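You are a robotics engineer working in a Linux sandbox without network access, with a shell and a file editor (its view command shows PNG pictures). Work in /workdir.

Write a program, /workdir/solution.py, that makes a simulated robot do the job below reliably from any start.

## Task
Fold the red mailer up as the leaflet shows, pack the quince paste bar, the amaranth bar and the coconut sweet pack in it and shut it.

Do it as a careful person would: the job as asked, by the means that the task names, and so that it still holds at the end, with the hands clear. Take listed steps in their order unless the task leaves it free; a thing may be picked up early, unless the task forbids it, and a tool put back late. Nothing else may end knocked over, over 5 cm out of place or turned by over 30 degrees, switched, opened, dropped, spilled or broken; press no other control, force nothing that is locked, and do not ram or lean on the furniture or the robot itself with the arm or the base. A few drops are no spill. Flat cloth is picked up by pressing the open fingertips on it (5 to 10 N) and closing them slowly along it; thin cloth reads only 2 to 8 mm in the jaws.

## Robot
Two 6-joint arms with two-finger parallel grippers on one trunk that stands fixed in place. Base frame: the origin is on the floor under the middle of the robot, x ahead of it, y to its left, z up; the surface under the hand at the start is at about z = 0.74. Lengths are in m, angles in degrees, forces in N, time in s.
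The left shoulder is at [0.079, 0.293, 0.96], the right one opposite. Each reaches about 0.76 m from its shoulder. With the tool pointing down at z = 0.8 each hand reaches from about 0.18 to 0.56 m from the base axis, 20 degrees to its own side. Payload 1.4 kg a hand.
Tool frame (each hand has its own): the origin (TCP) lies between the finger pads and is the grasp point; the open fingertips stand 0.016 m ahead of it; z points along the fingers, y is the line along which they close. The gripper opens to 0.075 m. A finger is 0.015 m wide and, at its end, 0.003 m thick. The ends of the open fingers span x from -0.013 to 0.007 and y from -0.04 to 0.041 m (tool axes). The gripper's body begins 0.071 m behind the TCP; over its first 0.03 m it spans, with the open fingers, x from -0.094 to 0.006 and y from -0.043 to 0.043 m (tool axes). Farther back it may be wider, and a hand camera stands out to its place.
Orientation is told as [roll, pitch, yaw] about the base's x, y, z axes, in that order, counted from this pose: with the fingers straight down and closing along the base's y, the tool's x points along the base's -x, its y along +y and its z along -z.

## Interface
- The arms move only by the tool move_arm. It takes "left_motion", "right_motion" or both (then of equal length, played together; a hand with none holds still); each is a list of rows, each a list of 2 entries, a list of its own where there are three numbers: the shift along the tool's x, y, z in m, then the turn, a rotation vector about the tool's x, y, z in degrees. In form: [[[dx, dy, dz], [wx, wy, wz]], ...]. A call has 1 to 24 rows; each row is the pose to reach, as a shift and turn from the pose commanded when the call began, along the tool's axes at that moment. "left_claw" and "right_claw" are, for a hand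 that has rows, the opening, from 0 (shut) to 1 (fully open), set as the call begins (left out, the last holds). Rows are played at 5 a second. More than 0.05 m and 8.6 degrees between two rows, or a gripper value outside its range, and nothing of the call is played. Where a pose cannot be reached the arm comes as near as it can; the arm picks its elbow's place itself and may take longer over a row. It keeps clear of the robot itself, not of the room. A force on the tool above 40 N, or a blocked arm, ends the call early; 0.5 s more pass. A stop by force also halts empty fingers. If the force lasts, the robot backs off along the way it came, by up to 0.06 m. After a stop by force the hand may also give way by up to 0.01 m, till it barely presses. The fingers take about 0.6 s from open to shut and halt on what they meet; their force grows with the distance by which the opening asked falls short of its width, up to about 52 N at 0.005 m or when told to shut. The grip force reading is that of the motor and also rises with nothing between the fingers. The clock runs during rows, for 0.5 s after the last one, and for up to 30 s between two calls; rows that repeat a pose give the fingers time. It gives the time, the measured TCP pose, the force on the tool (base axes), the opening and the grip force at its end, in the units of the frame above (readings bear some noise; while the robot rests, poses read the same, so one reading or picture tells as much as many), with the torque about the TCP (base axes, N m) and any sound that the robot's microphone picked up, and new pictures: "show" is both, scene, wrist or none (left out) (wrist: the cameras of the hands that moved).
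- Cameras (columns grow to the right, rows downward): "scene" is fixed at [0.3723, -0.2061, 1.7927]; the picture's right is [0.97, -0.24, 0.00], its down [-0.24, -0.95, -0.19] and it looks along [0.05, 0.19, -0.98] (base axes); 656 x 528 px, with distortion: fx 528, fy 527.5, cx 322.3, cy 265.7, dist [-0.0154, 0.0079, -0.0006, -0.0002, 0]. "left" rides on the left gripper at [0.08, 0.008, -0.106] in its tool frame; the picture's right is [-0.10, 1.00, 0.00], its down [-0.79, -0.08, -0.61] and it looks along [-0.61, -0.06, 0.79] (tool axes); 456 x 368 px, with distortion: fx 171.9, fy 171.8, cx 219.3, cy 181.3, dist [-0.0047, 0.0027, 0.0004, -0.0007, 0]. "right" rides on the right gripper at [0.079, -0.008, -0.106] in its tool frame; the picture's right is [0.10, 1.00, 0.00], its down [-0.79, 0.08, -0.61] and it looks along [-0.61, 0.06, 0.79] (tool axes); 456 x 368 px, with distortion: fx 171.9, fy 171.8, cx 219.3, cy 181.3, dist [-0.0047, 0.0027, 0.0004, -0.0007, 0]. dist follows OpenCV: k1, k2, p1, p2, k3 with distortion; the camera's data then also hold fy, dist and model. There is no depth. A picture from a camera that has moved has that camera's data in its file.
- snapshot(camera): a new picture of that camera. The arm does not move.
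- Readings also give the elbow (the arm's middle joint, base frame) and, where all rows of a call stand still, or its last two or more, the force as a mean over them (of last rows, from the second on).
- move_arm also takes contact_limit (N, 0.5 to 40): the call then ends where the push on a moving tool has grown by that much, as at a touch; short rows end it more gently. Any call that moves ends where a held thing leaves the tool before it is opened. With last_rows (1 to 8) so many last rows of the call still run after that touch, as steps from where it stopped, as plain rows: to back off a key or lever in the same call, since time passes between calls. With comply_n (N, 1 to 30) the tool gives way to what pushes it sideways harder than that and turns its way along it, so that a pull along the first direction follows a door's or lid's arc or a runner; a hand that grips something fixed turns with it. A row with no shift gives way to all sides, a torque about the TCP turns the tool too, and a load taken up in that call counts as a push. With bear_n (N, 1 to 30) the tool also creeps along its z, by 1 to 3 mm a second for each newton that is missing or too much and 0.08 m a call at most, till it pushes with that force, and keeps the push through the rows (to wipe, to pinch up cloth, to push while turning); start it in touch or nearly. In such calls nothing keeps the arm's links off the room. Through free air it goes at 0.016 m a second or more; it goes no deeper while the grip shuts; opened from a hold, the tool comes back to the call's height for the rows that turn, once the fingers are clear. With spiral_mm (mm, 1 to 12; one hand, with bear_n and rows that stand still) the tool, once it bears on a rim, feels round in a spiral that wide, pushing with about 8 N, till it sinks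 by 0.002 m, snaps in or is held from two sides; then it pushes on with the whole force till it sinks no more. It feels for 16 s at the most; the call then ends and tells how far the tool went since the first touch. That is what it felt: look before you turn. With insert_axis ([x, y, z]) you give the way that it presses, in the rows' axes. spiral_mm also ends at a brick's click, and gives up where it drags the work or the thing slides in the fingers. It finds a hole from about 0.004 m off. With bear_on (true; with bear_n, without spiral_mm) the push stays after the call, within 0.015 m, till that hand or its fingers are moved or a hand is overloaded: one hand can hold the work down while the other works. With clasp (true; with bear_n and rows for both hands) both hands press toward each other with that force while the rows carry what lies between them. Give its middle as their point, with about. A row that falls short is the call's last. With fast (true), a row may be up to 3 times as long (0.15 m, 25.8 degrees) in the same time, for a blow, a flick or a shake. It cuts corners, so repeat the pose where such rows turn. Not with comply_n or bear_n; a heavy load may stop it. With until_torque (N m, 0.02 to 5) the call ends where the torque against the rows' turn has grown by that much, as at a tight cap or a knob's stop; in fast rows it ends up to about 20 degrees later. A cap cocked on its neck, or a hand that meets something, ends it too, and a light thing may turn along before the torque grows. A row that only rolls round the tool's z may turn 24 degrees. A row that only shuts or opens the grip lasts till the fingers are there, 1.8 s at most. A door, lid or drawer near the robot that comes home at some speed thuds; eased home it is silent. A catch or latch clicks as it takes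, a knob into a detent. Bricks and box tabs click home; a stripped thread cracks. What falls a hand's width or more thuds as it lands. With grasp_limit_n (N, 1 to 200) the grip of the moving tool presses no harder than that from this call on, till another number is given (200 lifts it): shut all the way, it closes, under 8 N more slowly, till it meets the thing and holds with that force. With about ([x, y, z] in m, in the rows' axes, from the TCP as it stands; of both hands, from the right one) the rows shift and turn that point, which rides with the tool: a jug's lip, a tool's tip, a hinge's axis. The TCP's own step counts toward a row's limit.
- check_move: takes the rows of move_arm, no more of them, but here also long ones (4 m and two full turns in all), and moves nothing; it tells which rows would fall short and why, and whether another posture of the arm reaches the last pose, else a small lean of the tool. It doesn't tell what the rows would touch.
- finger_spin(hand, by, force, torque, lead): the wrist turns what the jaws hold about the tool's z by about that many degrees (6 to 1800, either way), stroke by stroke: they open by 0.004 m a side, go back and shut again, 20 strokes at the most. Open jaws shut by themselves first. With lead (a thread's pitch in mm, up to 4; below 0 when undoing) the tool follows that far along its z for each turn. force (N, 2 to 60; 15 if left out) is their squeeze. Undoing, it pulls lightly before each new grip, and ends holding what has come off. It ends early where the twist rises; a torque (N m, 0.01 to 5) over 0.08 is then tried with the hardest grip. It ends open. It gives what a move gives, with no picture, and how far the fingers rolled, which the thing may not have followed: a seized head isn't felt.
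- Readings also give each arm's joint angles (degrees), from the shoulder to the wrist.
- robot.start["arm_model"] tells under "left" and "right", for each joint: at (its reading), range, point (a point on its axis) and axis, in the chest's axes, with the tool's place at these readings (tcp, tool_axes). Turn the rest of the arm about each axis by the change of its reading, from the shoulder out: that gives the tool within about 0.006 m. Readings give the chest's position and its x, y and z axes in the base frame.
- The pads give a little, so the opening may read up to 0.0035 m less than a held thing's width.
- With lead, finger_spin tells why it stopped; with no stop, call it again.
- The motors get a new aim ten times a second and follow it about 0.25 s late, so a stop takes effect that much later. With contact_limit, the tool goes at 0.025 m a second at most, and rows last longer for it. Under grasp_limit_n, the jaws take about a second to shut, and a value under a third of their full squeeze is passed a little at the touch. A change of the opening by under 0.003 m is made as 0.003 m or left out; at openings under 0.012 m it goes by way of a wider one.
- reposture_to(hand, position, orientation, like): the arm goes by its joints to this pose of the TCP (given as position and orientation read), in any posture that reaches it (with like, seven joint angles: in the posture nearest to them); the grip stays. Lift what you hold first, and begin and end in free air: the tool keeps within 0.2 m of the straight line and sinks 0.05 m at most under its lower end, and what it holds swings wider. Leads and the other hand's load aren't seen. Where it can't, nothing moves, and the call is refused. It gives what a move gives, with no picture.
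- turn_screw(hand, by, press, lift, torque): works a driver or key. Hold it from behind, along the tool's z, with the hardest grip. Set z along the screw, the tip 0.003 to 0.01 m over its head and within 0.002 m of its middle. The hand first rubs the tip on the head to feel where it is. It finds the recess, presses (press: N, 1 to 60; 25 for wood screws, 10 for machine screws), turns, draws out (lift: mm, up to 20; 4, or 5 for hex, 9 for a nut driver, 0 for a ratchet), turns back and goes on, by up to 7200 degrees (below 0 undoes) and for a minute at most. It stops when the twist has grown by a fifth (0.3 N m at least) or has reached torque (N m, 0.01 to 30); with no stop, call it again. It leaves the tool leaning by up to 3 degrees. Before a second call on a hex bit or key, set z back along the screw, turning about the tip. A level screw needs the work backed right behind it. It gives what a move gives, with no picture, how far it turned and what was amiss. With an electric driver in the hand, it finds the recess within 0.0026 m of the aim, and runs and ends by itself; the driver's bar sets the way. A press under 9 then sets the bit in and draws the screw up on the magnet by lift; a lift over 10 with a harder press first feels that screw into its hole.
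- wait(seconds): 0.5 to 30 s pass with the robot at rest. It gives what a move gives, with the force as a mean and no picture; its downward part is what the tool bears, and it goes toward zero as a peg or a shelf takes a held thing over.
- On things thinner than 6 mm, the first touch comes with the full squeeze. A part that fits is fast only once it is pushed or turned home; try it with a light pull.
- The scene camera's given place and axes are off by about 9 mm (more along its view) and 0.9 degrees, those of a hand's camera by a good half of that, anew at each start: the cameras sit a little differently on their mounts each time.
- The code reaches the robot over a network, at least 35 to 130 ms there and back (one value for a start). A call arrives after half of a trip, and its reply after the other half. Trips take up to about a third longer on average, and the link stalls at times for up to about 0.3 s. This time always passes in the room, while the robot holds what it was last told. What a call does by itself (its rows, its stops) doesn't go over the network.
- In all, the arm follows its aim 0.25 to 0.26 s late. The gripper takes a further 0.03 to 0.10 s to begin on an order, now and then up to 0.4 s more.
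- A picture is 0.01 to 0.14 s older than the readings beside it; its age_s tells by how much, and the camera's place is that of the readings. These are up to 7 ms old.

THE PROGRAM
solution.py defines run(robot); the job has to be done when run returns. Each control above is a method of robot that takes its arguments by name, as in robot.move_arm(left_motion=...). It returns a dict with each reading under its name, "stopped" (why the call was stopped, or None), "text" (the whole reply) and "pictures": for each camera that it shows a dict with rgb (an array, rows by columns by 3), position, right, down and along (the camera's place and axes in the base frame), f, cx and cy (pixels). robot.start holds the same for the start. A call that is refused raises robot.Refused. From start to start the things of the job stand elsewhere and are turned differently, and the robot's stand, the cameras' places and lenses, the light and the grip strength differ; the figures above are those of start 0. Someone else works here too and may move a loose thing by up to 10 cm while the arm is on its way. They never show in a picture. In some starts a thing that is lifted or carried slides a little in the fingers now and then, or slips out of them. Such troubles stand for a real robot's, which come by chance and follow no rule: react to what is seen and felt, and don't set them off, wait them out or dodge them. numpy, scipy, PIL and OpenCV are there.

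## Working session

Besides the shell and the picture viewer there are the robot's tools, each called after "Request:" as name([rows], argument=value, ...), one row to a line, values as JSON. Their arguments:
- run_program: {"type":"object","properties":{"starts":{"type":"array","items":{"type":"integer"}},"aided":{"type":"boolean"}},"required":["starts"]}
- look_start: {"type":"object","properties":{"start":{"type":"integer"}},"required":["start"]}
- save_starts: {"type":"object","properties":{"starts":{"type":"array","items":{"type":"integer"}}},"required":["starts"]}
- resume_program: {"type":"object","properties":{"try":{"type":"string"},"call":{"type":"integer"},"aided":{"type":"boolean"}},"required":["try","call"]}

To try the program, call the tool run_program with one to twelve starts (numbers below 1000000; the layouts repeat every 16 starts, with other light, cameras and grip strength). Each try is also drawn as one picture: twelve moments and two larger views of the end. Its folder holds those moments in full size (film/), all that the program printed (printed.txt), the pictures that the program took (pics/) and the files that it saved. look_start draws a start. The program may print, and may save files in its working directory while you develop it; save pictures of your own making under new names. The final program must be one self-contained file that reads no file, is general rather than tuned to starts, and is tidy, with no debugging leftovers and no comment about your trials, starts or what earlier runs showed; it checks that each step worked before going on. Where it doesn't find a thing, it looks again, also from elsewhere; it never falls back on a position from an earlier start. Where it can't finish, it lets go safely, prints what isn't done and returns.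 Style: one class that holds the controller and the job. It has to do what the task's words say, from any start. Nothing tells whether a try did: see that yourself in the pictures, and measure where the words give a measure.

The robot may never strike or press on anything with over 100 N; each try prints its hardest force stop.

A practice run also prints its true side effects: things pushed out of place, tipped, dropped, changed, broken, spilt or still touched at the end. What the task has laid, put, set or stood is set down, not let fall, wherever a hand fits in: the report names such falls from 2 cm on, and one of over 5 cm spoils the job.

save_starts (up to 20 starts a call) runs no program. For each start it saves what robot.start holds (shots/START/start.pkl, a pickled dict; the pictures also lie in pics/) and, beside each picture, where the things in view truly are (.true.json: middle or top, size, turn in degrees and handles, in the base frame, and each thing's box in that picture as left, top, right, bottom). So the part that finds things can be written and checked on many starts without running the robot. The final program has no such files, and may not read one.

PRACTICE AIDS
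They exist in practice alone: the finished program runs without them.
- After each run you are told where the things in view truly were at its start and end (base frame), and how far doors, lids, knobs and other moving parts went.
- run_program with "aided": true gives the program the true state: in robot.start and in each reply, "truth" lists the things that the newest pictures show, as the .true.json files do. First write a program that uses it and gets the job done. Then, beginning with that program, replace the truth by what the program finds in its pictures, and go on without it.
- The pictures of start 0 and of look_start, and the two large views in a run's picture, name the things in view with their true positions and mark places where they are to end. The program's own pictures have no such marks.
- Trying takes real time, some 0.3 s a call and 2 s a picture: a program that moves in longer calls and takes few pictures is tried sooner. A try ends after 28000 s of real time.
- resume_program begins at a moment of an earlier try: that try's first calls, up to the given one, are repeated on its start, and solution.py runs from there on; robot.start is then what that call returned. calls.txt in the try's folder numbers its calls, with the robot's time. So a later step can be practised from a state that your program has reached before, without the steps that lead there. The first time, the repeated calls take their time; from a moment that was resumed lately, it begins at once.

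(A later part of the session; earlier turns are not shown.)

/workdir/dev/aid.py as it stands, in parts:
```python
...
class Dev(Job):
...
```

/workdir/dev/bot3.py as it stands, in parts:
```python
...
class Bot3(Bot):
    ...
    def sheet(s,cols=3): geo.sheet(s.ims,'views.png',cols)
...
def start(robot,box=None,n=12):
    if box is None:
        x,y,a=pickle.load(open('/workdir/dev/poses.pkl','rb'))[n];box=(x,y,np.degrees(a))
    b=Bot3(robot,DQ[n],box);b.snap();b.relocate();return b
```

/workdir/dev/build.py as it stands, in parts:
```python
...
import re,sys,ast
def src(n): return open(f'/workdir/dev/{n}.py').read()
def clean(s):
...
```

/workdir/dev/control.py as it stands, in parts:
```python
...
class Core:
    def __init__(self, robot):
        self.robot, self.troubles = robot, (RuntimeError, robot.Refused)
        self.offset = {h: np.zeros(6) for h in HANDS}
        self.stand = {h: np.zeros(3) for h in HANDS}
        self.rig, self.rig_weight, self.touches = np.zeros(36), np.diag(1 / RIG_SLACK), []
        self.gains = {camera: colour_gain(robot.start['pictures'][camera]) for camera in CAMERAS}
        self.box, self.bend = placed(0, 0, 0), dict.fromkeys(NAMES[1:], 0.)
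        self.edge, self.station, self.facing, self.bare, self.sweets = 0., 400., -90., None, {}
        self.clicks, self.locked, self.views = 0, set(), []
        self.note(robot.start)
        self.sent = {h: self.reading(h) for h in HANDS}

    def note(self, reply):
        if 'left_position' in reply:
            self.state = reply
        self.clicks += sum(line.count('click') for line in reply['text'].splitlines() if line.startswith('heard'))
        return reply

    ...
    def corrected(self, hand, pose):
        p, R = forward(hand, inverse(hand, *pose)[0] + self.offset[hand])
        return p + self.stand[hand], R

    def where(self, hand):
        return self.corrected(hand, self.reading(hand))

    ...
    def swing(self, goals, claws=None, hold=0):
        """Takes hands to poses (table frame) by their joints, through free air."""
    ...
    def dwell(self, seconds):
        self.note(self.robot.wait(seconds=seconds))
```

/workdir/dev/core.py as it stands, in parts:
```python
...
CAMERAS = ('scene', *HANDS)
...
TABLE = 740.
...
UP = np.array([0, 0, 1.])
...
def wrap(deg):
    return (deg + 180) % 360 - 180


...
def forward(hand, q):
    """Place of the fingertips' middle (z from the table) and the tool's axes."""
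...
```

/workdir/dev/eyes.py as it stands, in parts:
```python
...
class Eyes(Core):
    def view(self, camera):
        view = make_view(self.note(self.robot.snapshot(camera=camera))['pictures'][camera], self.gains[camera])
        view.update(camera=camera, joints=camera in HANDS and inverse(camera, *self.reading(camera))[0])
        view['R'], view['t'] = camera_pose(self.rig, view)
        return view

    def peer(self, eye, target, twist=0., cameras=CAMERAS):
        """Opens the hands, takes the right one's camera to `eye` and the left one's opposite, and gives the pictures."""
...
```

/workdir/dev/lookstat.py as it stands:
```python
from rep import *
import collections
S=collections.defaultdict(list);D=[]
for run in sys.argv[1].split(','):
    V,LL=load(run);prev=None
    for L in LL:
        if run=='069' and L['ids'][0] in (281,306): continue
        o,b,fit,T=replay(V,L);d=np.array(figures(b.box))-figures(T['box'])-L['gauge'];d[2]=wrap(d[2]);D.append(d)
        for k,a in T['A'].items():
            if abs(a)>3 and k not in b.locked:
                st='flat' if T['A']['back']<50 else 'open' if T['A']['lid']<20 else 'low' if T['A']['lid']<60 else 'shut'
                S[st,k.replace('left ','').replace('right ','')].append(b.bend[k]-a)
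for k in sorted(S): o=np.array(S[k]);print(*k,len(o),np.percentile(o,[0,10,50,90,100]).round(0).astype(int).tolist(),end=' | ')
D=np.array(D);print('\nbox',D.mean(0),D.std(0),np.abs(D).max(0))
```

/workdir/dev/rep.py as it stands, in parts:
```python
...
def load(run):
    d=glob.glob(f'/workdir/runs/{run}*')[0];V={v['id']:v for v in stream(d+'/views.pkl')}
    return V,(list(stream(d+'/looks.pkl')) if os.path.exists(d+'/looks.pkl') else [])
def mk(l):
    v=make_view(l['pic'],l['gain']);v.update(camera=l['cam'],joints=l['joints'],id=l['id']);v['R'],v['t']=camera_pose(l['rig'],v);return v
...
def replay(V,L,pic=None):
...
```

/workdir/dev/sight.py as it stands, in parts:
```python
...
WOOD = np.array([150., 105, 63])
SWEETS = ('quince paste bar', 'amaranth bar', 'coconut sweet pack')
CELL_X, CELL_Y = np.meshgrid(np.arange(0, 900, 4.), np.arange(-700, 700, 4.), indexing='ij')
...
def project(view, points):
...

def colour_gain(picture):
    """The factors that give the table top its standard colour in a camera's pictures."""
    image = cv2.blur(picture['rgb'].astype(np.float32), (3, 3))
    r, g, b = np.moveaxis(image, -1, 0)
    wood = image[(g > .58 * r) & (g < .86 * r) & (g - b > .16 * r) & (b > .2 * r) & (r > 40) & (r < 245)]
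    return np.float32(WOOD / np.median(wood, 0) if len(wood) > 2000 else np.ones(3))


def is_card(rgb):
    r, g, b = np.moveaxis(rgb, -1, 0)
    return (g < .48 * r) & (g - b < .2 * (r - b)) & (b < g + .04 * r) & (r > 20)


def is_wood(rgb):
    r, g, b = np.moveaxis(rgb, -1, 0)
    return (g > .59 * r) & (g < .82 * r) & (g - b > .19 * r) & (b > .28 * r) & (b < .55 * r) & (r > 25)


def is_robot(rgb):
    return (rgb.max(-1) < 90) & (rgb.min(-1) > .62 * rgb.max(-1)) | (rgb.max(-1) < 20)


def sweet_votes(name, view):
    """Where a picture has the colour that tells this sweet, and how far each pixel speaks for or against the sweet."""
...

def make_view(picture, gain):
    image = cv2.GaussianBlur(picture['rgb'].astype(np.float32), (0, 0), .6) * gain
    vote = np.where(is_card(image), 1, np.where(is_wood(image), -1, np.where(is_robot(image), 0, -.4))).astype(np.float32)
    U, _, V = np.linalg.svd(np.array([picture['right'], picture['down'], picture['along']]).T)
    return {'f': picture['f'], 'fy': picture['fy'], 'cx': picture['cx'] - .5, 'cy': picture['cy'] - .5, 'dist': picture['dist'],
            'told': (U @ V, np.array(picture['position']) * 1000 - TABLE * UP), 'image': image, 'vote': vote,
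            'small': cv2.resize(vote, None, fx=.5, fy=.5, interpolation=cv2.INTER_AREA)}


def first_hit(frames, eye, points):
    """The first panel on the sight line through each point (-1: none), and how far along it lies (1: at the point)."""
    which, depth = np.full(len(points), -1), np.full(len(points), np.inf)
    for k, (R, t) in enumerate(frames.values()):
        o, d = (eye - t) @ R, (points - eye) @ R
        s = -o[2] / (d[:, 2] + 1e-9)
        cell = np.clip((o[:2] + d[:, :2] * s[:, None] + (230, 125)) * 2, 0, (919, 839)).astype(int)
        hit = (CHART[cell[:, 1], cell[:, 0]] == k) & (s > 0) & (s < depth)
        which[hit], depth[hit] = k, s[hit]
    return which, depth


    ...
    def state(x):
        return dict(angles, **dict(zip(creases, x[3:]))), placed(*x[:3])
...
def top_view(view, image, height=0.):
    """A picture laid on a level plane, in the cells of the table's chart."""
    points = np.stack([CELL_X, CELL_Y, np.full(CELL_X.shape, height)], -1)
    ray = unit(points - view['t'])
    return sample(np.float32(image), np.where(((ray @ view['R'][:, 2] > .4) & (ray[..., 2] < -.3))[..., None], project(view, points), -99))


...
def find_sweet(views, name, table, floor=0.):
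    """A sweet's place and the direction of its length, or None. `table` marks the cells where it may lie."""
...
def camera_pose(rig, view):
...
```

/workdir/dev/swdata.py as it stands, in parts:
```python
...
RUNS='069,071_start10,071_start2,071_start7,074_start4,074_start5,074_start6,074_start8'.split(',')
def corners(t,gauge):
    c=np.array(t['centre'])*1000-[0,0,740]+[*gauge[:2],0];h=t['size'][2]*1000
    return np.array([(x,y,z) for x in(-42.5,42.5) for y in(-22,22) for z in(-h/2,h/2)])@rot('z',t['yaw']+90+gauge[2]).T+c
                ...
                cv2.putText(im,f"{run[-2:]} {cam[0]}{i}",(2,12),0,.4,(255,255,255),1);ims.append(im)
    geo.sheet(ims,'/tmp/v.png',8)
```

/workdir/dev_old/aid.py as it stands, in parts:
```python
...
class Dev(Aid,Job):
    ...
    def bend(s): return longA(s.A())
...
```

```bash
cd /workdir/dev && python - <<'E'
import re
s=open('sight.py').read()
a=s.index('def colour_gain(picture):');b=s.index('def is_card')
s=s[:a]+'''def colour_gain(view, before):
    """The factors that give the table top its standard colour in a picture. Where it shows little of it, those from before."""
    cells = top_view(view, view['image'])[(CELL_X > 350) & (CELL_X < 640) & (np.abs(CELL_Y) < 520)]
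    r, g, b = cells.T
    wood = cells[(g > .58 * r) & (g < .86 * r) & (g - b > .16 * r) & (b > .2 * r) & (r > 40) & (r < 245)]
    return np.float32(WOOD / np.median(wood, 0) if len(wood) > 2000 else before)


'''+s[b:]
a=s.index('def make_view(picture, gain):');b=s.index('def first_hit')
s=s[:a]+'''def make_view(picture, gain):
    """A picture in standard colours, with its camera's data and a vote for or against card in each pixel."""
    U, _, V = np.linalg.svd(np.array([picture['right'], picture['down'], picture['along']]).T)
    R, t = U @ V, np.array(picture['position']) * 1000 - TABLE * UP
    view = {'f': picture['f'], 'fy': picture['fy'], 'cx': picture['cx'] - .5, 'cy': picture['cy'] - .5, 'dist': picture['dist'],
            'told': (R, t), 'R': R, 't': t, 'image': cv2.GaussianBlur(picture['rgb'].astype(np.float32), (0, 0), .6)}
    gain = colour_gain(view, gain)
    image = view['image'] * gain
    vote = np.where(is_card(image), 1, np.where(is_wood(image), -1, np.where(is_robot(image), 0, -.4))).astype(np.float32)
    return dict(view, gain=gain, image=image, vote=vote, small=cv2.resize(vote, None, fx=.5, fy=.5, interpolation=cv2.INTER_AREA))


'''+s[b:]
open('sight.py','w').write(s)
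s=open('control.py').read()
s=s.replace("self.gains = {camera: colour_gain(robot.start['pictures'][camera]) for camera in CAMERAS}","self.gains = dict.fromkeys(CAMERAS, np.ones(3))")
open('control.py','w').write(s)
s=open('eyes.py').read()
s=s.replace("""        view['R'], view['t'] = camera_pose(self.rig, view)
        return view
""","""        view['R'], view['t'] = camera_pose(self.rig, view)
        self.gains[camera] = view['gain']
        return view
""")
open('eyes.py','w').write(s)
E
cat > /tmp/col.py <<'E'
import sys;sys.path.insert(0,'/workdir/dev')
from swdata import *
S=520
sheets=[]
for k,name in enumerate(SWEETS):
    acc=np.zeros((S,S,3),np.float32)
    for run in RUNS:
        V,LL=load(run);g=LL[0]['gauge']
        for i,l in V.items():
            t=l['sweets'][name]
            if t is None or not l['rig'].any() or t['centre'][2]>.7505 or l['cam']=='scene': continue
            v=dict(f=l['pic']['f']);C=corners(t,g)
            if np.linalg.norm(np.array(l['pic']['position'])*1000-[0,0,740]-C.mean(0))>330: continue
            v=mk(l);px=project(v,C);H,W=v['vote'].shape
            if ((C-v['t'])@v['R'][:,2]).min()<20 or px.min()<0 or px[:,0].max()>W or px[:,1].max()>H: continue
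            for ch,(sh,sc) in enumerate(((C[1::2],.85),(C,1.5))):
                m=np.zeros((H,W),np.uint8);c=C.mean(0)*[1,1,0];P=project(v,(sh-c)*[sc,sc,1]+c);cv2.fillPoly(m,[cv2.convexHull(np.int32(P))],1)
                if ch==1:
                    m2=np.zeros((H,W),np.uint8);cv2.fillPoly(m2,[cv2.convexHull(np.int32(project(v,(sh-c)*[1.15,1.25,1]+c)))],1);m-=m2
                rgb=v['image'][m>0];rgb=rgb[rgb[:,0]>12]
                x=np.clip(rgb[:,1]/rgb[:,0]*400,0,S-1).astype(int);y=np.clip(rgb[:,2]/rgb[:,0]*400,0,S-1).astype(int)
                np.add.at(acc[...,2-ch],(S-1-y,x),1/max(len(x),1))
    im=np.uint8(np.clip(np.log1p(cv2.GaussianBlur(acc,(0,0),1)*3000)*60,0,255))
    for q in range(0,13):
        cv2.line(im,(q*40,0),(q*40,S),(90,50,0),1);cv2.line(im,(0,S-1-q*40),(S,S-1-q*40),(90,50,0),1);cv2.putText(im,str(q/10),(q*40,S-3),0,.35,(255,255,255));cv2.putText(im,str(q/10),(0,S-3-q*40),0,.35,(255,255,255))
    sheets.append(im)
cv2.imwrite('/tmp/v.png',np.hstack(sheets))
E
python /tmp/col.py
```

```text
(no output)
```

View /tmp/v.png

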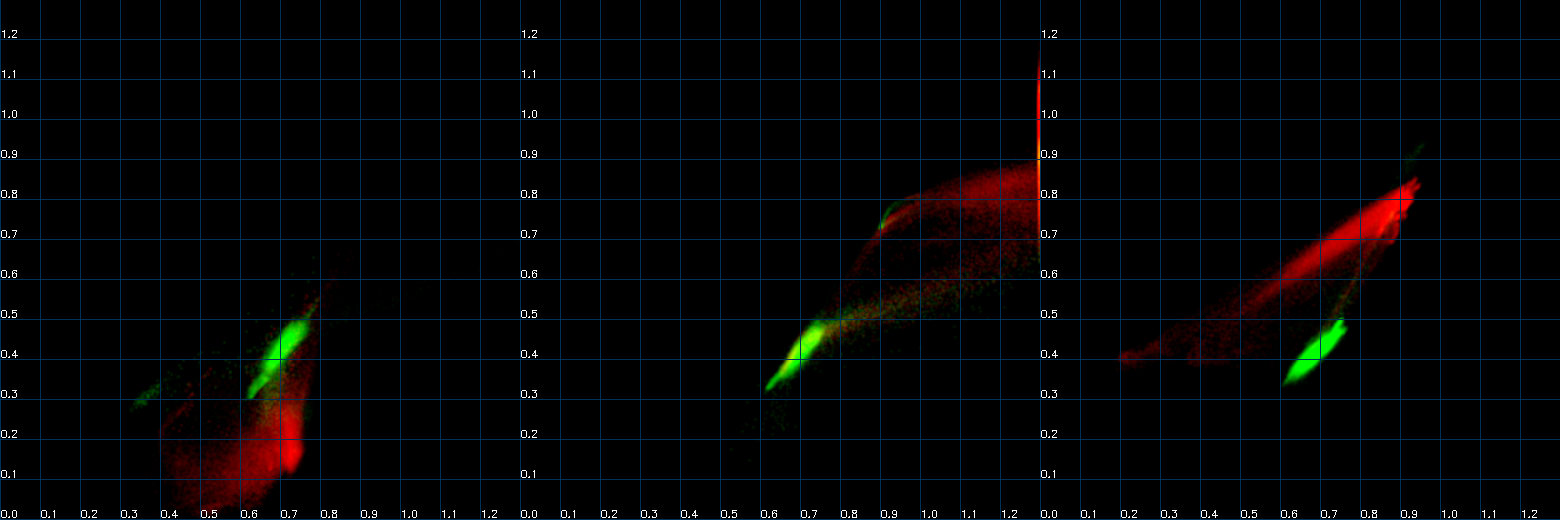

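```bash
cd /workdir/dev && cat > swstat.py <<'E'
from swdata import *
runs=sys.argv[1].split(',') if len(sys.argv)>1 else RUNS
for run in runs:
    V,LL=load(run);g=LL[0]['gauge'] if LL else np.zeros(3);out=[]
    for i,l in V.items():
        p=np.array(l['pic']['position'])*1000-[0,0,740]
        single=l['cam']!='scene' and i-1 not in V and i+1 not in V
        aside=l['cam']=='right' and i-2 in V and np.linalg.norm(p-(260,-330,290))<30
        if not(single or aside): continue
        views=[mk(V[j]) for j in ((i,) if single else (i-2,i-1,i))]
        names=[n for n in SWEETS if l['sweets'][n] and l['sweets'][n]['centre'][2]<.7505]
        if single: names=[min(names,key=lambda n:np.linalg.norm(np.array(l['sweets'][n]['centre'][:2])*1000-p[:2]))]
        o=''
        for n in names:
            t=l['sweets'][n];c=np.array(t['centre'][:2])*1000
            area=(CELL_X>170)&(CELL_X<760)
            if single: area&=np.hypot(CELL_X-c[0],CELL_Y-c[1])<130
            e=find_sweet(views,n,area)
            if e is None: o+=f' {n[0]}:NONE{c.round()}';continue
            d=np.array(e)-[*c,t['yaw']+90]-g;d[2]=wrap(2*d[2])/2
            o+=f" {n[0]}:{np.hypot(*d[:2]):.0f}/{d[2]:.0f}"+(f"@{c.round()}" if np.hypot(*d[:2])>8 else '')
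        out.append(f"{'C' if single else 'A'}{i}"+o)
    print(run,' | '.join(out))
E
(python swstat.py > /tmp/a.txt 2>&1 &) ; python lookstat.py 069,071_start10,071_start2,074_start4,074_start6,074_start8; sleep 5; cat /tmp/a.txt
```

```text
flat front 11 [-1, -1, 0, 0, 0] | flat tuck 11 [-1, -1, 0, 1, 1] | low lid 7 [3, 3, 3, 4, 4] | low tuck 7 [-3, -3, -2, -2, -1] | low wing 14 [0, 0, 3, 4, 4] | open back 33 [0, 0, 2, 2, 3] | open back ear 70 [-217, -3, 0, 3, 6] | open front 33 [-7, 0, 1, 2, 4] | open front ear 33 [-80, -2, 0, 2, 5] | open inner 1 [-59, -59, -59, -59, -59] | open lid 79 [-4, -3, 0, 1, 2] | open outer 1 [-51, -51, -51, -51, -51] | open top 1 [-50, -50, -50, -50, -50] | open tuck 79 [-1, 0, 1, 5, 32] | open wing 20 [0, 0, 2, 2, 3] | shut lid 5 [-4, -3, 3, 6, 6] | shut tuck 5 [-16, -15, -12, 6, 13] | shut wing 10 [-1, 0, 1, 3, 4] | 
box [0.3 0.2 0. ] [0.7 0.5 0.1] [3.2 1.4 0.5]
069 A312 q:1/-1 a:5/-1 c:2/1 | C314 a:17/-22@[419. 377.] | A329 a:3/-1 c:3/-0 | C331 a:4/-1 | A346 c:3/-0 | C348 c:2/-0
071_start10 A20 q:3/-1 a:2/0 c:1/2 | C22 c:13/0@[332. -74.] | A33 q:3/-1 a:2/2 c:3/-0 | C256 a:NONE[271. 369.] | C262 a:NONE[271. 369.] | C275 a:4/1 | A287 a:4/-1 c:0/-0 | C289 a:3/1 | C302 c:3/-0
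071_start2 A20 q:2/1 a:1/-1 c:1/-0 | C22 a:5/1 | A33 q:3/-1 a:4/-3 c:0/1 | C35 q:9/-0@[678. 136.] | C44 c:5/1 | A55 q:2/4 a:4/1 c:1/-0
071_start7 A20 q:1/3 a:4/-1 c:5/1 | C22 c:6/1 | A26 q:3/1 a:4/-1 c:4/1 | C28 c:6/-1 | A32 q:3/3 a:4/-1 c:6/3 | C34 c:6/1 | A45 q:2/3 a:3/1 c:3/-0 | C260 q:4/-2 | C270 q:2/-4 | C280 q:5/3 | C290 q:5/1 | C300 q:4/-0
074_start4 A20 q:3/-0 a:1/0 c:2/-1 | C22 c:11/-1@[ 408. -181.] | A33 q:3/-0 a:2/2 c:3/0 | C213 q:4/3 | C226 a:41/0@[631. 394.] | C232 a:1/-2 | C238 a:16/3@[631. 394.] | C251 c:2/2 | A259 c:3/0 | C261 c:3/0 | A269 c:4/2 | C271 c:3/-2 | A279 c:3/2 | C281 c:3/-2 | A289 c:5/2 | C291 c:3/0
074_start5 A20 q:2/-0 a:7/1 c:5/1 | C22 c:2/-5 | A31 q:4/1 a:2/1 c:NONE[ 268. -292.] | A35 q:2/-0 a:2/1 c:NONE[ 268. -292.] | A47 q:4/1 a:7/2 c:6/2 | C49 c:3/-2 | A60 q:4/1 a:7/1 c:3/-1
074_start6 A20 q:3/0 a:3/-4 c:4/-2 | C22 a:4/1 | A33 q:3/-2 a:4/-0 c:4/-2 | C35 a:NONE[415. 377.] | A46 q:1/1 a:4/-0 c:5/1 | C238 a:10/-14@[415. 377.] | C251 a:3/-0 | C264 c:2/-0
074_start8 A20 q:4/0 a:1/1 c:3/1 | C22 a:2/0 | A33 q:1/0 a:3/4 c:3/1 | C35 a:NONE[419. 377.] | A46 q:4/1 a:2/1 c:3/-1 | C249 a:12/-15@[419. 377.] | A262 q:5/2 a:2/0 c:4/-1 | C264 a:9/-8@[419. 377.] | C277 a:3/0 | C290 c:5/-1
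```

```bash
cd /workdir/dev && sed -i "s/np.array(l\['sweets'\]\[n\]\['centre'\]\[:2\])\*1000-p\[:2\]/np.array(l['sweets'][n]['centre'][:2])*1000-forward(l['cam'],l['joints'])[0][:2]/" swstat.py && (python swstat.py > /tmp/a.txt 2>&1 &) ; python - <<'E'
from rep import *
for run in '069,071_start10,071_start2,074_start4,074_start6,074_start8'.split(','):
    V,LL=load(run)
    for L in LL:
        o,b,fit,T=replay(V,L)
        if any(abs(b.bend[k]-a)>9 for k,a in T['A'].items() if k not in b.locked): print(run,o[:200])
E
cat /tmp/a.txt
```

```text
069 281 rfe=90(80) rbe=90(78) ro=90 rt=78(81) ri=101(110) err[ 0.4 -0.  -0.2] 0.91 [-29, 0, -1]
069 306 L=-13(-5) lfe=90(75) lbe=90(74) lo=90 lt=80(74) li=99 err[1.3 0.6 0.1] 0.87 [-3, 0, -120] [None, None, None]
069 426 L=76(82) T=100(88) err[-2.3  0.6  0. ] 0.88 [0, -23, -5]
071_start10 368 L=72(78) T=102(86) err[-3.2  1.   0. ] 0.83 [0, -20, -130]
071_start10 376 L=91(87) T=88(102) err[-1.1  0.6  0.2] 0.88 [-42, -42, 0]
071_start2 255 T=16(22) rbe=83(74) ro=51(0) rt=50(-0) ri=59(0) err[ 1.4 -0.3 -0. ] 0.72 [-7, 0, 0]
074_start4 139 T=19(52) lbe=-44(-38) rfe=77 rbe=72 err[ 0.6 -0.1 -0. ] 0.85 [-6, 0, -335]
074_start4 153 T=19(52) lfe=76 lbe=73 err[-0.2  1.4 -0. ] 0.87 [0, -32, -130]
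074_start6 340 L=72(76) T=102(89) err[ 0.6  0.5 -0.1] 0.77 [-50, -38, 0]
074_start8 151 T=17(49) rfe=74 rbe=71 err[ 1.  -1.3  0.1] 0.90 [0, -50, -32]
074_start8 165 T=17(47) lfe=76 lbe=74 err[ 0.3 -0.3  0. ] 0.90 [0, -3, -9]
074_start8 179 T=17(47) lfe=78(-2) lbe=76(-141) err[0.3 0.2 0. ] 0.88 [-27, -38, 0]
074_start8 193 T=17(47) lfe=78 lbe=78(81) err[ 0.3 -0.5  0.1] 0.90 [-2, 0, -13]
069 A312 q:1/-1 a:5/-1 c:2/1 | C314 q:2/-2 | A329 a:3/-1 c:3/-0 | C331 a:4/-1 | A346 c:3/-0 | C348 c:2/-0
071_start10 A20 q:3/-1 a:2/0 c:1/2 | C22 c:13/0@[332. -74.] | A33 q:3/-1 a:2/2 c:3/-0 | C256 q:3/1 | C262 q:9/5@[373. 519.] | C275 a:4/1 | A287 a:4/-1 c:0/-0 | C289 a:3/1 | C302 c:3/-0
071_start2 A20 q:2/1 a:1/-1 c:1/-0 | C22 a:5/1 | A33 q:3/-1 a:4/-3 c:0/1 | C35 q:9/-0@[678. 136.] | C44 c:5/1 | A55 q:2/4 a:4/1 c:1/-0
071_start7 A20 q:1/3 a:4/-1 c:5/1 | C22 c:6/1 | A26 q:3/1 a:4/-1 c:4/1 | C28 c:6/-1 | A32 q:3/3 a:4/-1 c:6/3 | C34 c:6/1 | A45 q:2/3 a:3/1 c:3/-0 | C260 q:4/-2 | C270 q:2/-4 | C280 q:5/3 | C290 q:5/1 | C300 q:4/-0
074_start4 A20 q:3/-0 a:1/0 c:2/-1 | C22 c:11/-1@[ 408. -181.] | A33 q:3/-0 a:2/2 c:3/0 | C213 q:4/3 | C226 a:41/0@[631. 394.] | C232 a:1/-2 | C238 a:16/3@[631. 394.] | C251 c:2/2 | A259 c:3/0 | C261 c:3/0 | A269 c:4/2 | C271 c:3/-2 | A279 c:3/2 | C281 c:3/-2 | A289 c:5/2 | C291 c:3/0
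074_start5 A20 q:2/-0 a:7/1 c:5/1 | C22 c:2/-5 | A31 q:4/1 a:2/1 c:NONE[ 268. -292.] | A35 q:2/-0 a:2/1 c:NONE[ 268. -292.] | A47 q:4/1 a:7/2 c:6/2 | C49 c:3/-2 | A60 q:4/1 a:7/1 c:3/-1
074_start6 A20 q:3/0 a:3/-4 c:4/-2 | C22 a:4/1 | A33 q:3/-2 a:4/-0 c:4/-2 | C35 q:2/-2 | A46 q:1/1 a:4/-0 c:5/1 | C238 q:5/-3 | C251 a:3/-0 | C264 c:2/-0
074_start8 A20 q:4/0 a:1/1 c:3/1 | C22 a:2/0 | A33 q:1/0 a:3/4 c:3/1 | C35 q:2/0 | A46 q:4/1 a:2/1 c:3/-1 | C249 q:1/-2 | A262 q:5/2 a:2/0 c:4/-1 | C264 q:2/2 | C277 a:3/0 | C290 c:5/-1
```

```bash
cd /workdir && grep -v '^   >#' runs/074_start8/log.txt | cut -c1-170 | sed -n 1,80p; cd dev; cat > swshow.py <<'E'
from swdata import *
ims=[]
for a in sys.argv[1:]:
    run,i,k=a.split(':');V,LL=load(run);l=V[int(i)];n=SWEETS['qac'.index(k)];v=mk(l);t=l['sweets'][n];c=np.array(t['centre'][:2])*1000;g=LL[0]['gauge'] if LL else np.zeros(3)
    e=find_sweet([v],n,np.hypot(CELL_X-c[0],CELL_Y-c[1])<130)
    im=cv2.resize(np.clip(v['image'],0,255).astype(np.uint8)[...,::-1],None,fx=2,fy=2,interpolation=cv2.INTER_CUBIC)
    vo=cv2.cvtColor(cv2.resize(np.uint8(127+127*sweet_votes(n,v)[1]),None,fx=2,fy=2),cv2.COLOR_GRAY2BGR)
    for C,col in ((corners(t,g),(0,255,0)),)+(((SWEET_CORNERS@rot('z',e[2]).T+(*e[:2],0),(255,0,255)),) if e is not None else ()):
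        for I in (im,vo): cv2.polylines(I,[cv2.convexHull(np.int32((project(v,C)+.5)*2))],True,col,1)
    m=np.int32(project(v,corners(t,g)).mean(0)*2)
    for I in (im,vo): ims.append(np.pad(I,((160,160),(160,160),(0,0)))[max(0,m[1]):max(0,m[1])+320,max(0,m[0]):max(0,m[0])+320])
geo.sheet(ims,'/tmp/v.png',4)
E
python swshow.py 071_start10:22:c 074_start4:22:c 074_start4:226:a 074_start4:238:a 071_start10:262:q 071_start2:35:q
```

```text
adjust True 11 / 11 worst [4.6 6.9] touch [] gauge [ 1.4  0.4 -0.1] 4s
qui [376. 187. 110.] err [-3.  5.  0.]
flat [424. -64.  64.] err [-2. -0. -1.]
stroke 8 20 [13. 40.  0.] -64
flat [412. -52.  40.] err [ 0.  1. -0.]
stroke 13 13 [11. 10.  0.] -40
flat [384. -48.   4.] err [3. 2. 0.]
adjust True 11 / 11 worst [5.2 5.4] touch [ 2.8  0.   1.6 -0.1] gauge [ 1.2  1.5 -0.1] 4s
== start the flaps @85 t=110
look F=7 T=15 [378. -50.   4.] err [0. 0. 0.] 0.95 1s
== raise the back wall @98 t=132
look B=98 L=-6 lbe=-45 rbe=-45(-48) [378. -46.   4.] err [0. 0. 0.] 0.92 1s
== raise the front wall @112 t=163
look F=80 [378. -46.   4.] err [ 1. -1. -0.] 0.91 1s
== set the box straight @126 t=191
look  [386.  -4. -89.] err [ 1. -0.  0.] 0.81 1s
== fold the right ears in @136 t=209
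look T=17(49) rfe=74(77) rbe=71 [385.  -3. -90.] err [ 1. -1.  0.] 0.89 1s
== fold the left ears in @150 t=235
look T=17(48) lfe=76(-2) lbe=74(-140) [386.  -3. -90.] err [ 0.  0. -0.] 0.88 1s
look T=17(47) lfe=78(-2) lbe=76(-139) [387.  -3. -90.] err [0. 0. 0.] 0.87 0s
look T=17(47) lfe=78 lbe=78 [388.  -2. -89.] err [ 0. -0.  0.] 0.90 0s
== lock the right side @192 t=314
look ro=90 rt=79 ri=100 [384.  -5. -90.] err [0. 0. 0.] 0.92 0s
== lock the left side @218 t=352
look lo=90 lt=82 li=97(100) [387.  -4. -90.] err [0. 0. 0.] 0.90 0s
== pack the quince paste bar @244 t=389
look  [390.  -1. -93.] err [0. 0. 0.] 0.89 0s
qui [504. 436.   0.] err [-7. -3.  2.]
look  [390.  -1. -93.] err [0. 0. 0.] 0.89 0s
[51.  2. -3.] qui 49,3,13 y-0 t0 | ama -379,11,10 y3 t0 | coc 392,-38,9 y-56 t0 | 
== pack the amaranth bar @272 t=431
look  [390.  -1. -93.] err [0. 0. 0.] 0.88 0s
[-54.   2.  -0.] qui 49,3,13 y-0 t0 | ama -53,4,12 y-0 t0 | coc 392,-38,9 y-56 t0 | 
== pack the coconut sweet pack @285 t=452
look  [390.  -1. -93.] err [ 1. -0.  0.] 0.86 0s
[-4.  2. -0.] qui 49,3,13 y-0 t0 | ama -57,5,12 y-2 t0 | coc -5,4,12 y1 t0 | 
== fold the right wing @298 t=475
look rw=91 [394.  -4. -93.] err [ 1. -1.  0.] 0.88 0s
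== fold the left wing @309 t=491
look lw=90 [396.  -7. -93.] err [ 1. -0.  0.] 0.91 0s
== fold the tuck flap @320 t=506
look T=42 [395.  -6. -93.] err [ 0. -0.  0.] 0.88 0s
== lower the lid @330 t=520
look L=40(44) [395.  -6. -93.] err [-1.  0.  0.] 0.87 0s
== tuck the flap in @342 t=536
While trying to tuck the flap in: the right hand was stopped on its way.
look L=40(43) T=42 [397.  -7. -93.] err [-0.  0.  0.] 0.87 1s
While trying to tuck the flap in: the right hand was stopped on its way.
look L=40(43) T=42 [397.  -7. -92.] err [-1. -0.  0.] 0.88 1s
While trying to tuck the flap in: the right hand was stopped on its way.
look L=40(43) T=42 [398.  -7. -93.] err [-1.  0.  0.] 0.89 1s
Stopped: could not tuck the flap in. Not done: shut the lid.
== end @396 t=598
```

View /tmp/v.png

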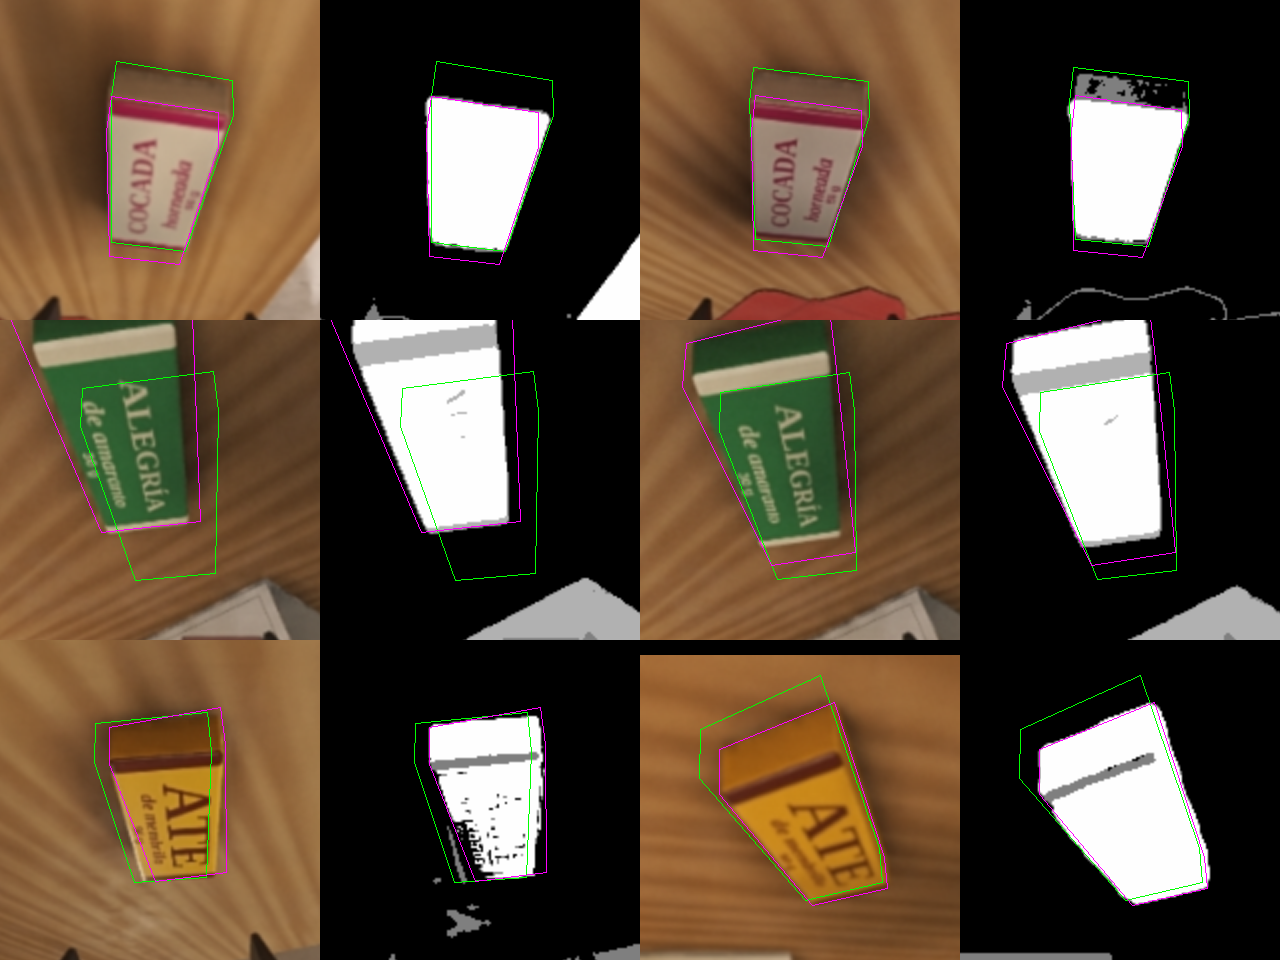

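```bash
cd /workdir && grep -E '^  (22[3-9]|23[0-9]) ' runs/074_start4/moves.txt | cut -c1-150; sed -n 224,240p runs/074_start4/calls.txt | cut -c1-120; cd dev; python - <<'E'
from swdata import *
V,LL=load('074_start4')
for i in (226,232,238):
    l=V[i];print(i,l['joints'].round(),{k:v for k,v in l['pic'].items() if k in('age_s','position')},l['sweets']['amaranth bar']['centre'],l['rig'][:15].round(1))
E
python rep.py 074_start8 "(151,165)"
```

```text
  225 take:359 l e[ 3 -1 -1] dq[ 0.3  1.1 -2.1  1.7 -0.  -0.2] F[-1  4  0]
  227 peer:19 l e[ 1  1 -3] dq[ 0.4  0.4  0.4 -0.8  0.1  0.4] F[ 0 -2 -1] r e[ 0  1 -2] dq[ 0.2  0.2  0.2 -0.6  0.1  0.2] F[0 1 0]
  231 take:359 l e[ 1 -1  5] dq[-0.1 -0.6  0.1  0.5 -0.4 -0.3] F[ 1 -3  0]
  233 peer:19 l e[-2  1  2] dq[-0.5  0.2 -0.6  0.6 -0.  -0.7] F[0 0 0] r e[ 0  1 -1] dq[ 0.2  0.2  0.2 -0.5  0.1  0.2] F[0 1 0]
  237 take:359 l e[ 2 -1  1] dq[ 0.1 -0.9  1.6 -0.6 -0.2 -0.1] F[-1  5  0]
  239 take:363 l e[ 4 -4 -2] dq[ 0.2 -0.5  1.4 -0.4 -0.1  0. ] F[ 1  0 -4]
224 343.8 s snapshot
225 347.1 s move_arm
226 347.1 s snapshot
227 349.6 s move_arm
228 349.7 s snapshot
229 349.8 s snapshot
230 349.9 s snapshot
231 352.6 s move_arm
232 352.6 s snapshot
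233 354.9 s move_arm
234 355.0 s snapshot
235 355.1 s snapshot
236 355.2 s snapshot
237 358.1 s move_arm
238 358.1 s snapshot
239 359.3 s move_arm
240 361.4 s move_arm
226 [-14.  69.  33.  57.  64. -43.] {'position': array([0.5, 0.5, 0.9]), 'age_s': 0.043} [0.631, 0.394, 0.749] [-0.5 -0.2  0.6 -3.9  0.5 -0.4 -0.1  1.  -2.4 -7.9  3.7 10.1 -0.6  0.4 -0. ]
232 [-17.  56.  57.  47.  62. -46.] {'position': array([0.5, 0.5, 0.9]), 'age_s': 0.029} [0.631, 0.394, 0.749] [-0.5 -0.2  0.6 -3.9  0.5 -0.4 -0.1  1.  -2.4 -7.9  3.7 10.1 -0.6  0.4 -0. ]
238 [-14.  68.  35.  57.  63. -45.] {'position': array([0.5, 0.5, 0.9]), 'age_s': 0.038} [0.631, 0.394, 0.749] [-0.5 -0.2  0.6 -3.9  0.5 -0.4 -0.1  1.  -2.4 -7.9  3.7 10.1 -0.6  0.4 -0. ]
151 T=17(49) rfe=74 rbe=71 err[ 1.  -1.3  0.1] 0.90 [0, -50, -32]
165 T=17(47) lfe=76 lbe=74 err[ 0.3 -0.3  0. ] 0.90 [0, -3, -9]
```

View /tmp/v.png

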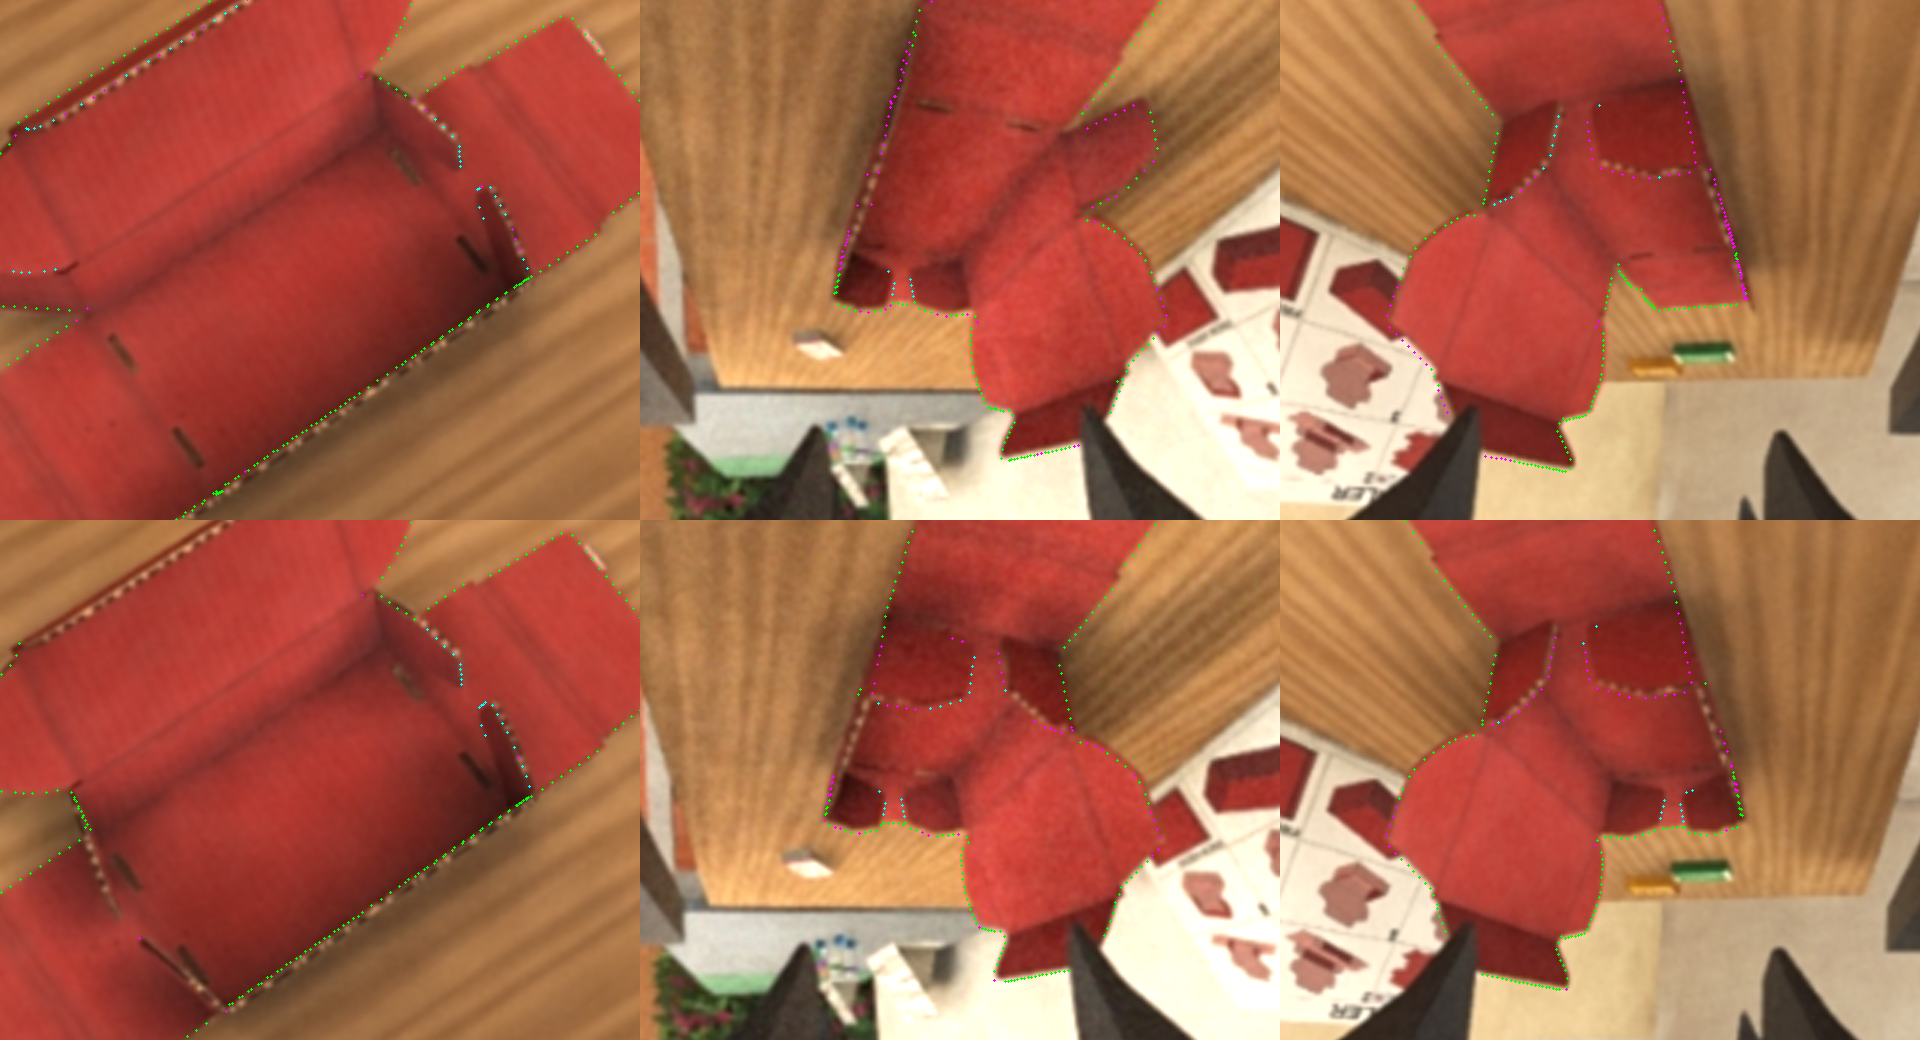

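```bash
cd /workdir && grep '^==' runs/074_start4/log.txt | tail -5; cd dev && python - <<'E'
from swdata import *
V,LL=load('074_start4')
np.set_printoptions(precision=1,suppress=True)
for i in (226,232,238):
    l=V[i];v=mk(l);p,R=forward('left',l['joints']);print(i,l['joints'],R.T@(v['told'][1]-p),v['told'][1],v['t'])
ims=[cv2.resize(V[i]['pic']['rgb'][...,::-1],None,fx=1.4,fy=1.4) for i in (226,232,238)]
cv2.imwrite('/tmp/v.png',np.hstack(ims))
E
```

```text
== lock the left side @179 t=277
== pack the quince paste bar @208 t=320
== pack the amaranth bar @221 t=344
== pack the coconut sweet pack @246 t=377
== end @298 t=418
226 [-13.6  69.3  32.9  57.4  63.8 -43.1] [  78.7    8.3 -119. ] [532.4 469.9 133.9] [539.7 471.  130.3]
232 [-16.8  56.   57.4  46.8  62.3 -46.1] [  78.7    7.7 -119.4] [494.7 488.7 138.2] [501.2 489.9 134.9]
238 [-13.9  68.2  34.7  56.9  62.8 -45.1] [  78.8    8.3 -119.1] [532.2 473.7 134.5] [539.4 474.5 131.2]
```

View /tmp/v.png

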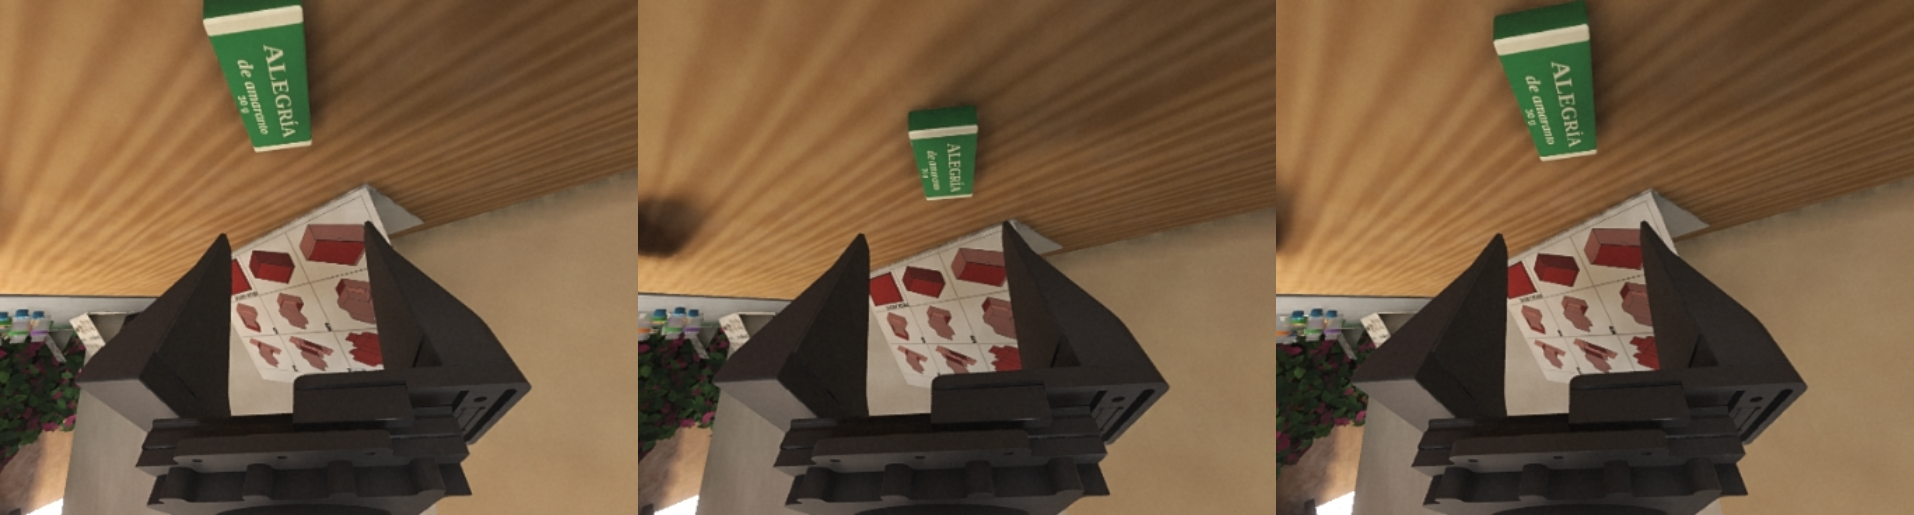

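```bash
cd /workdir && cat > solution.py <<'E'
import sys
sys.path.insert(0,'/workdir/dev')
from aid import *
def run(robot):
    b=Dev(robot);n='amaranth bar'
    def snap(tag):
        v=b.view('left');e=find_sweet([v],n,np.hypot(CELL_X-631,CELL_Y-394)<130);t=b.truth[n]
        print(tag,b.state['t'],v['joints'].round(1),b.state['left_joint angles'],e is not None and (e[:2]-np.array(t['centre'][:2])*1000).round())
    for q in ([-13.6,69.3,32.9,57.4,63.8,-43.1],[-16.8,56.,57.4,46.8,62.3,-46.1],[-13.6,69.3,32.9,57.4,63.8,-43.1]):
        pose=b.corrected('left',forward('left',np.array(q)))
        b.swing({'left':pose},{'left':75},hold=2);snap('a')
        b.dwell(.5);snap('b');b.dwell(2);snap('c')
E
```

```text
(no output)
```

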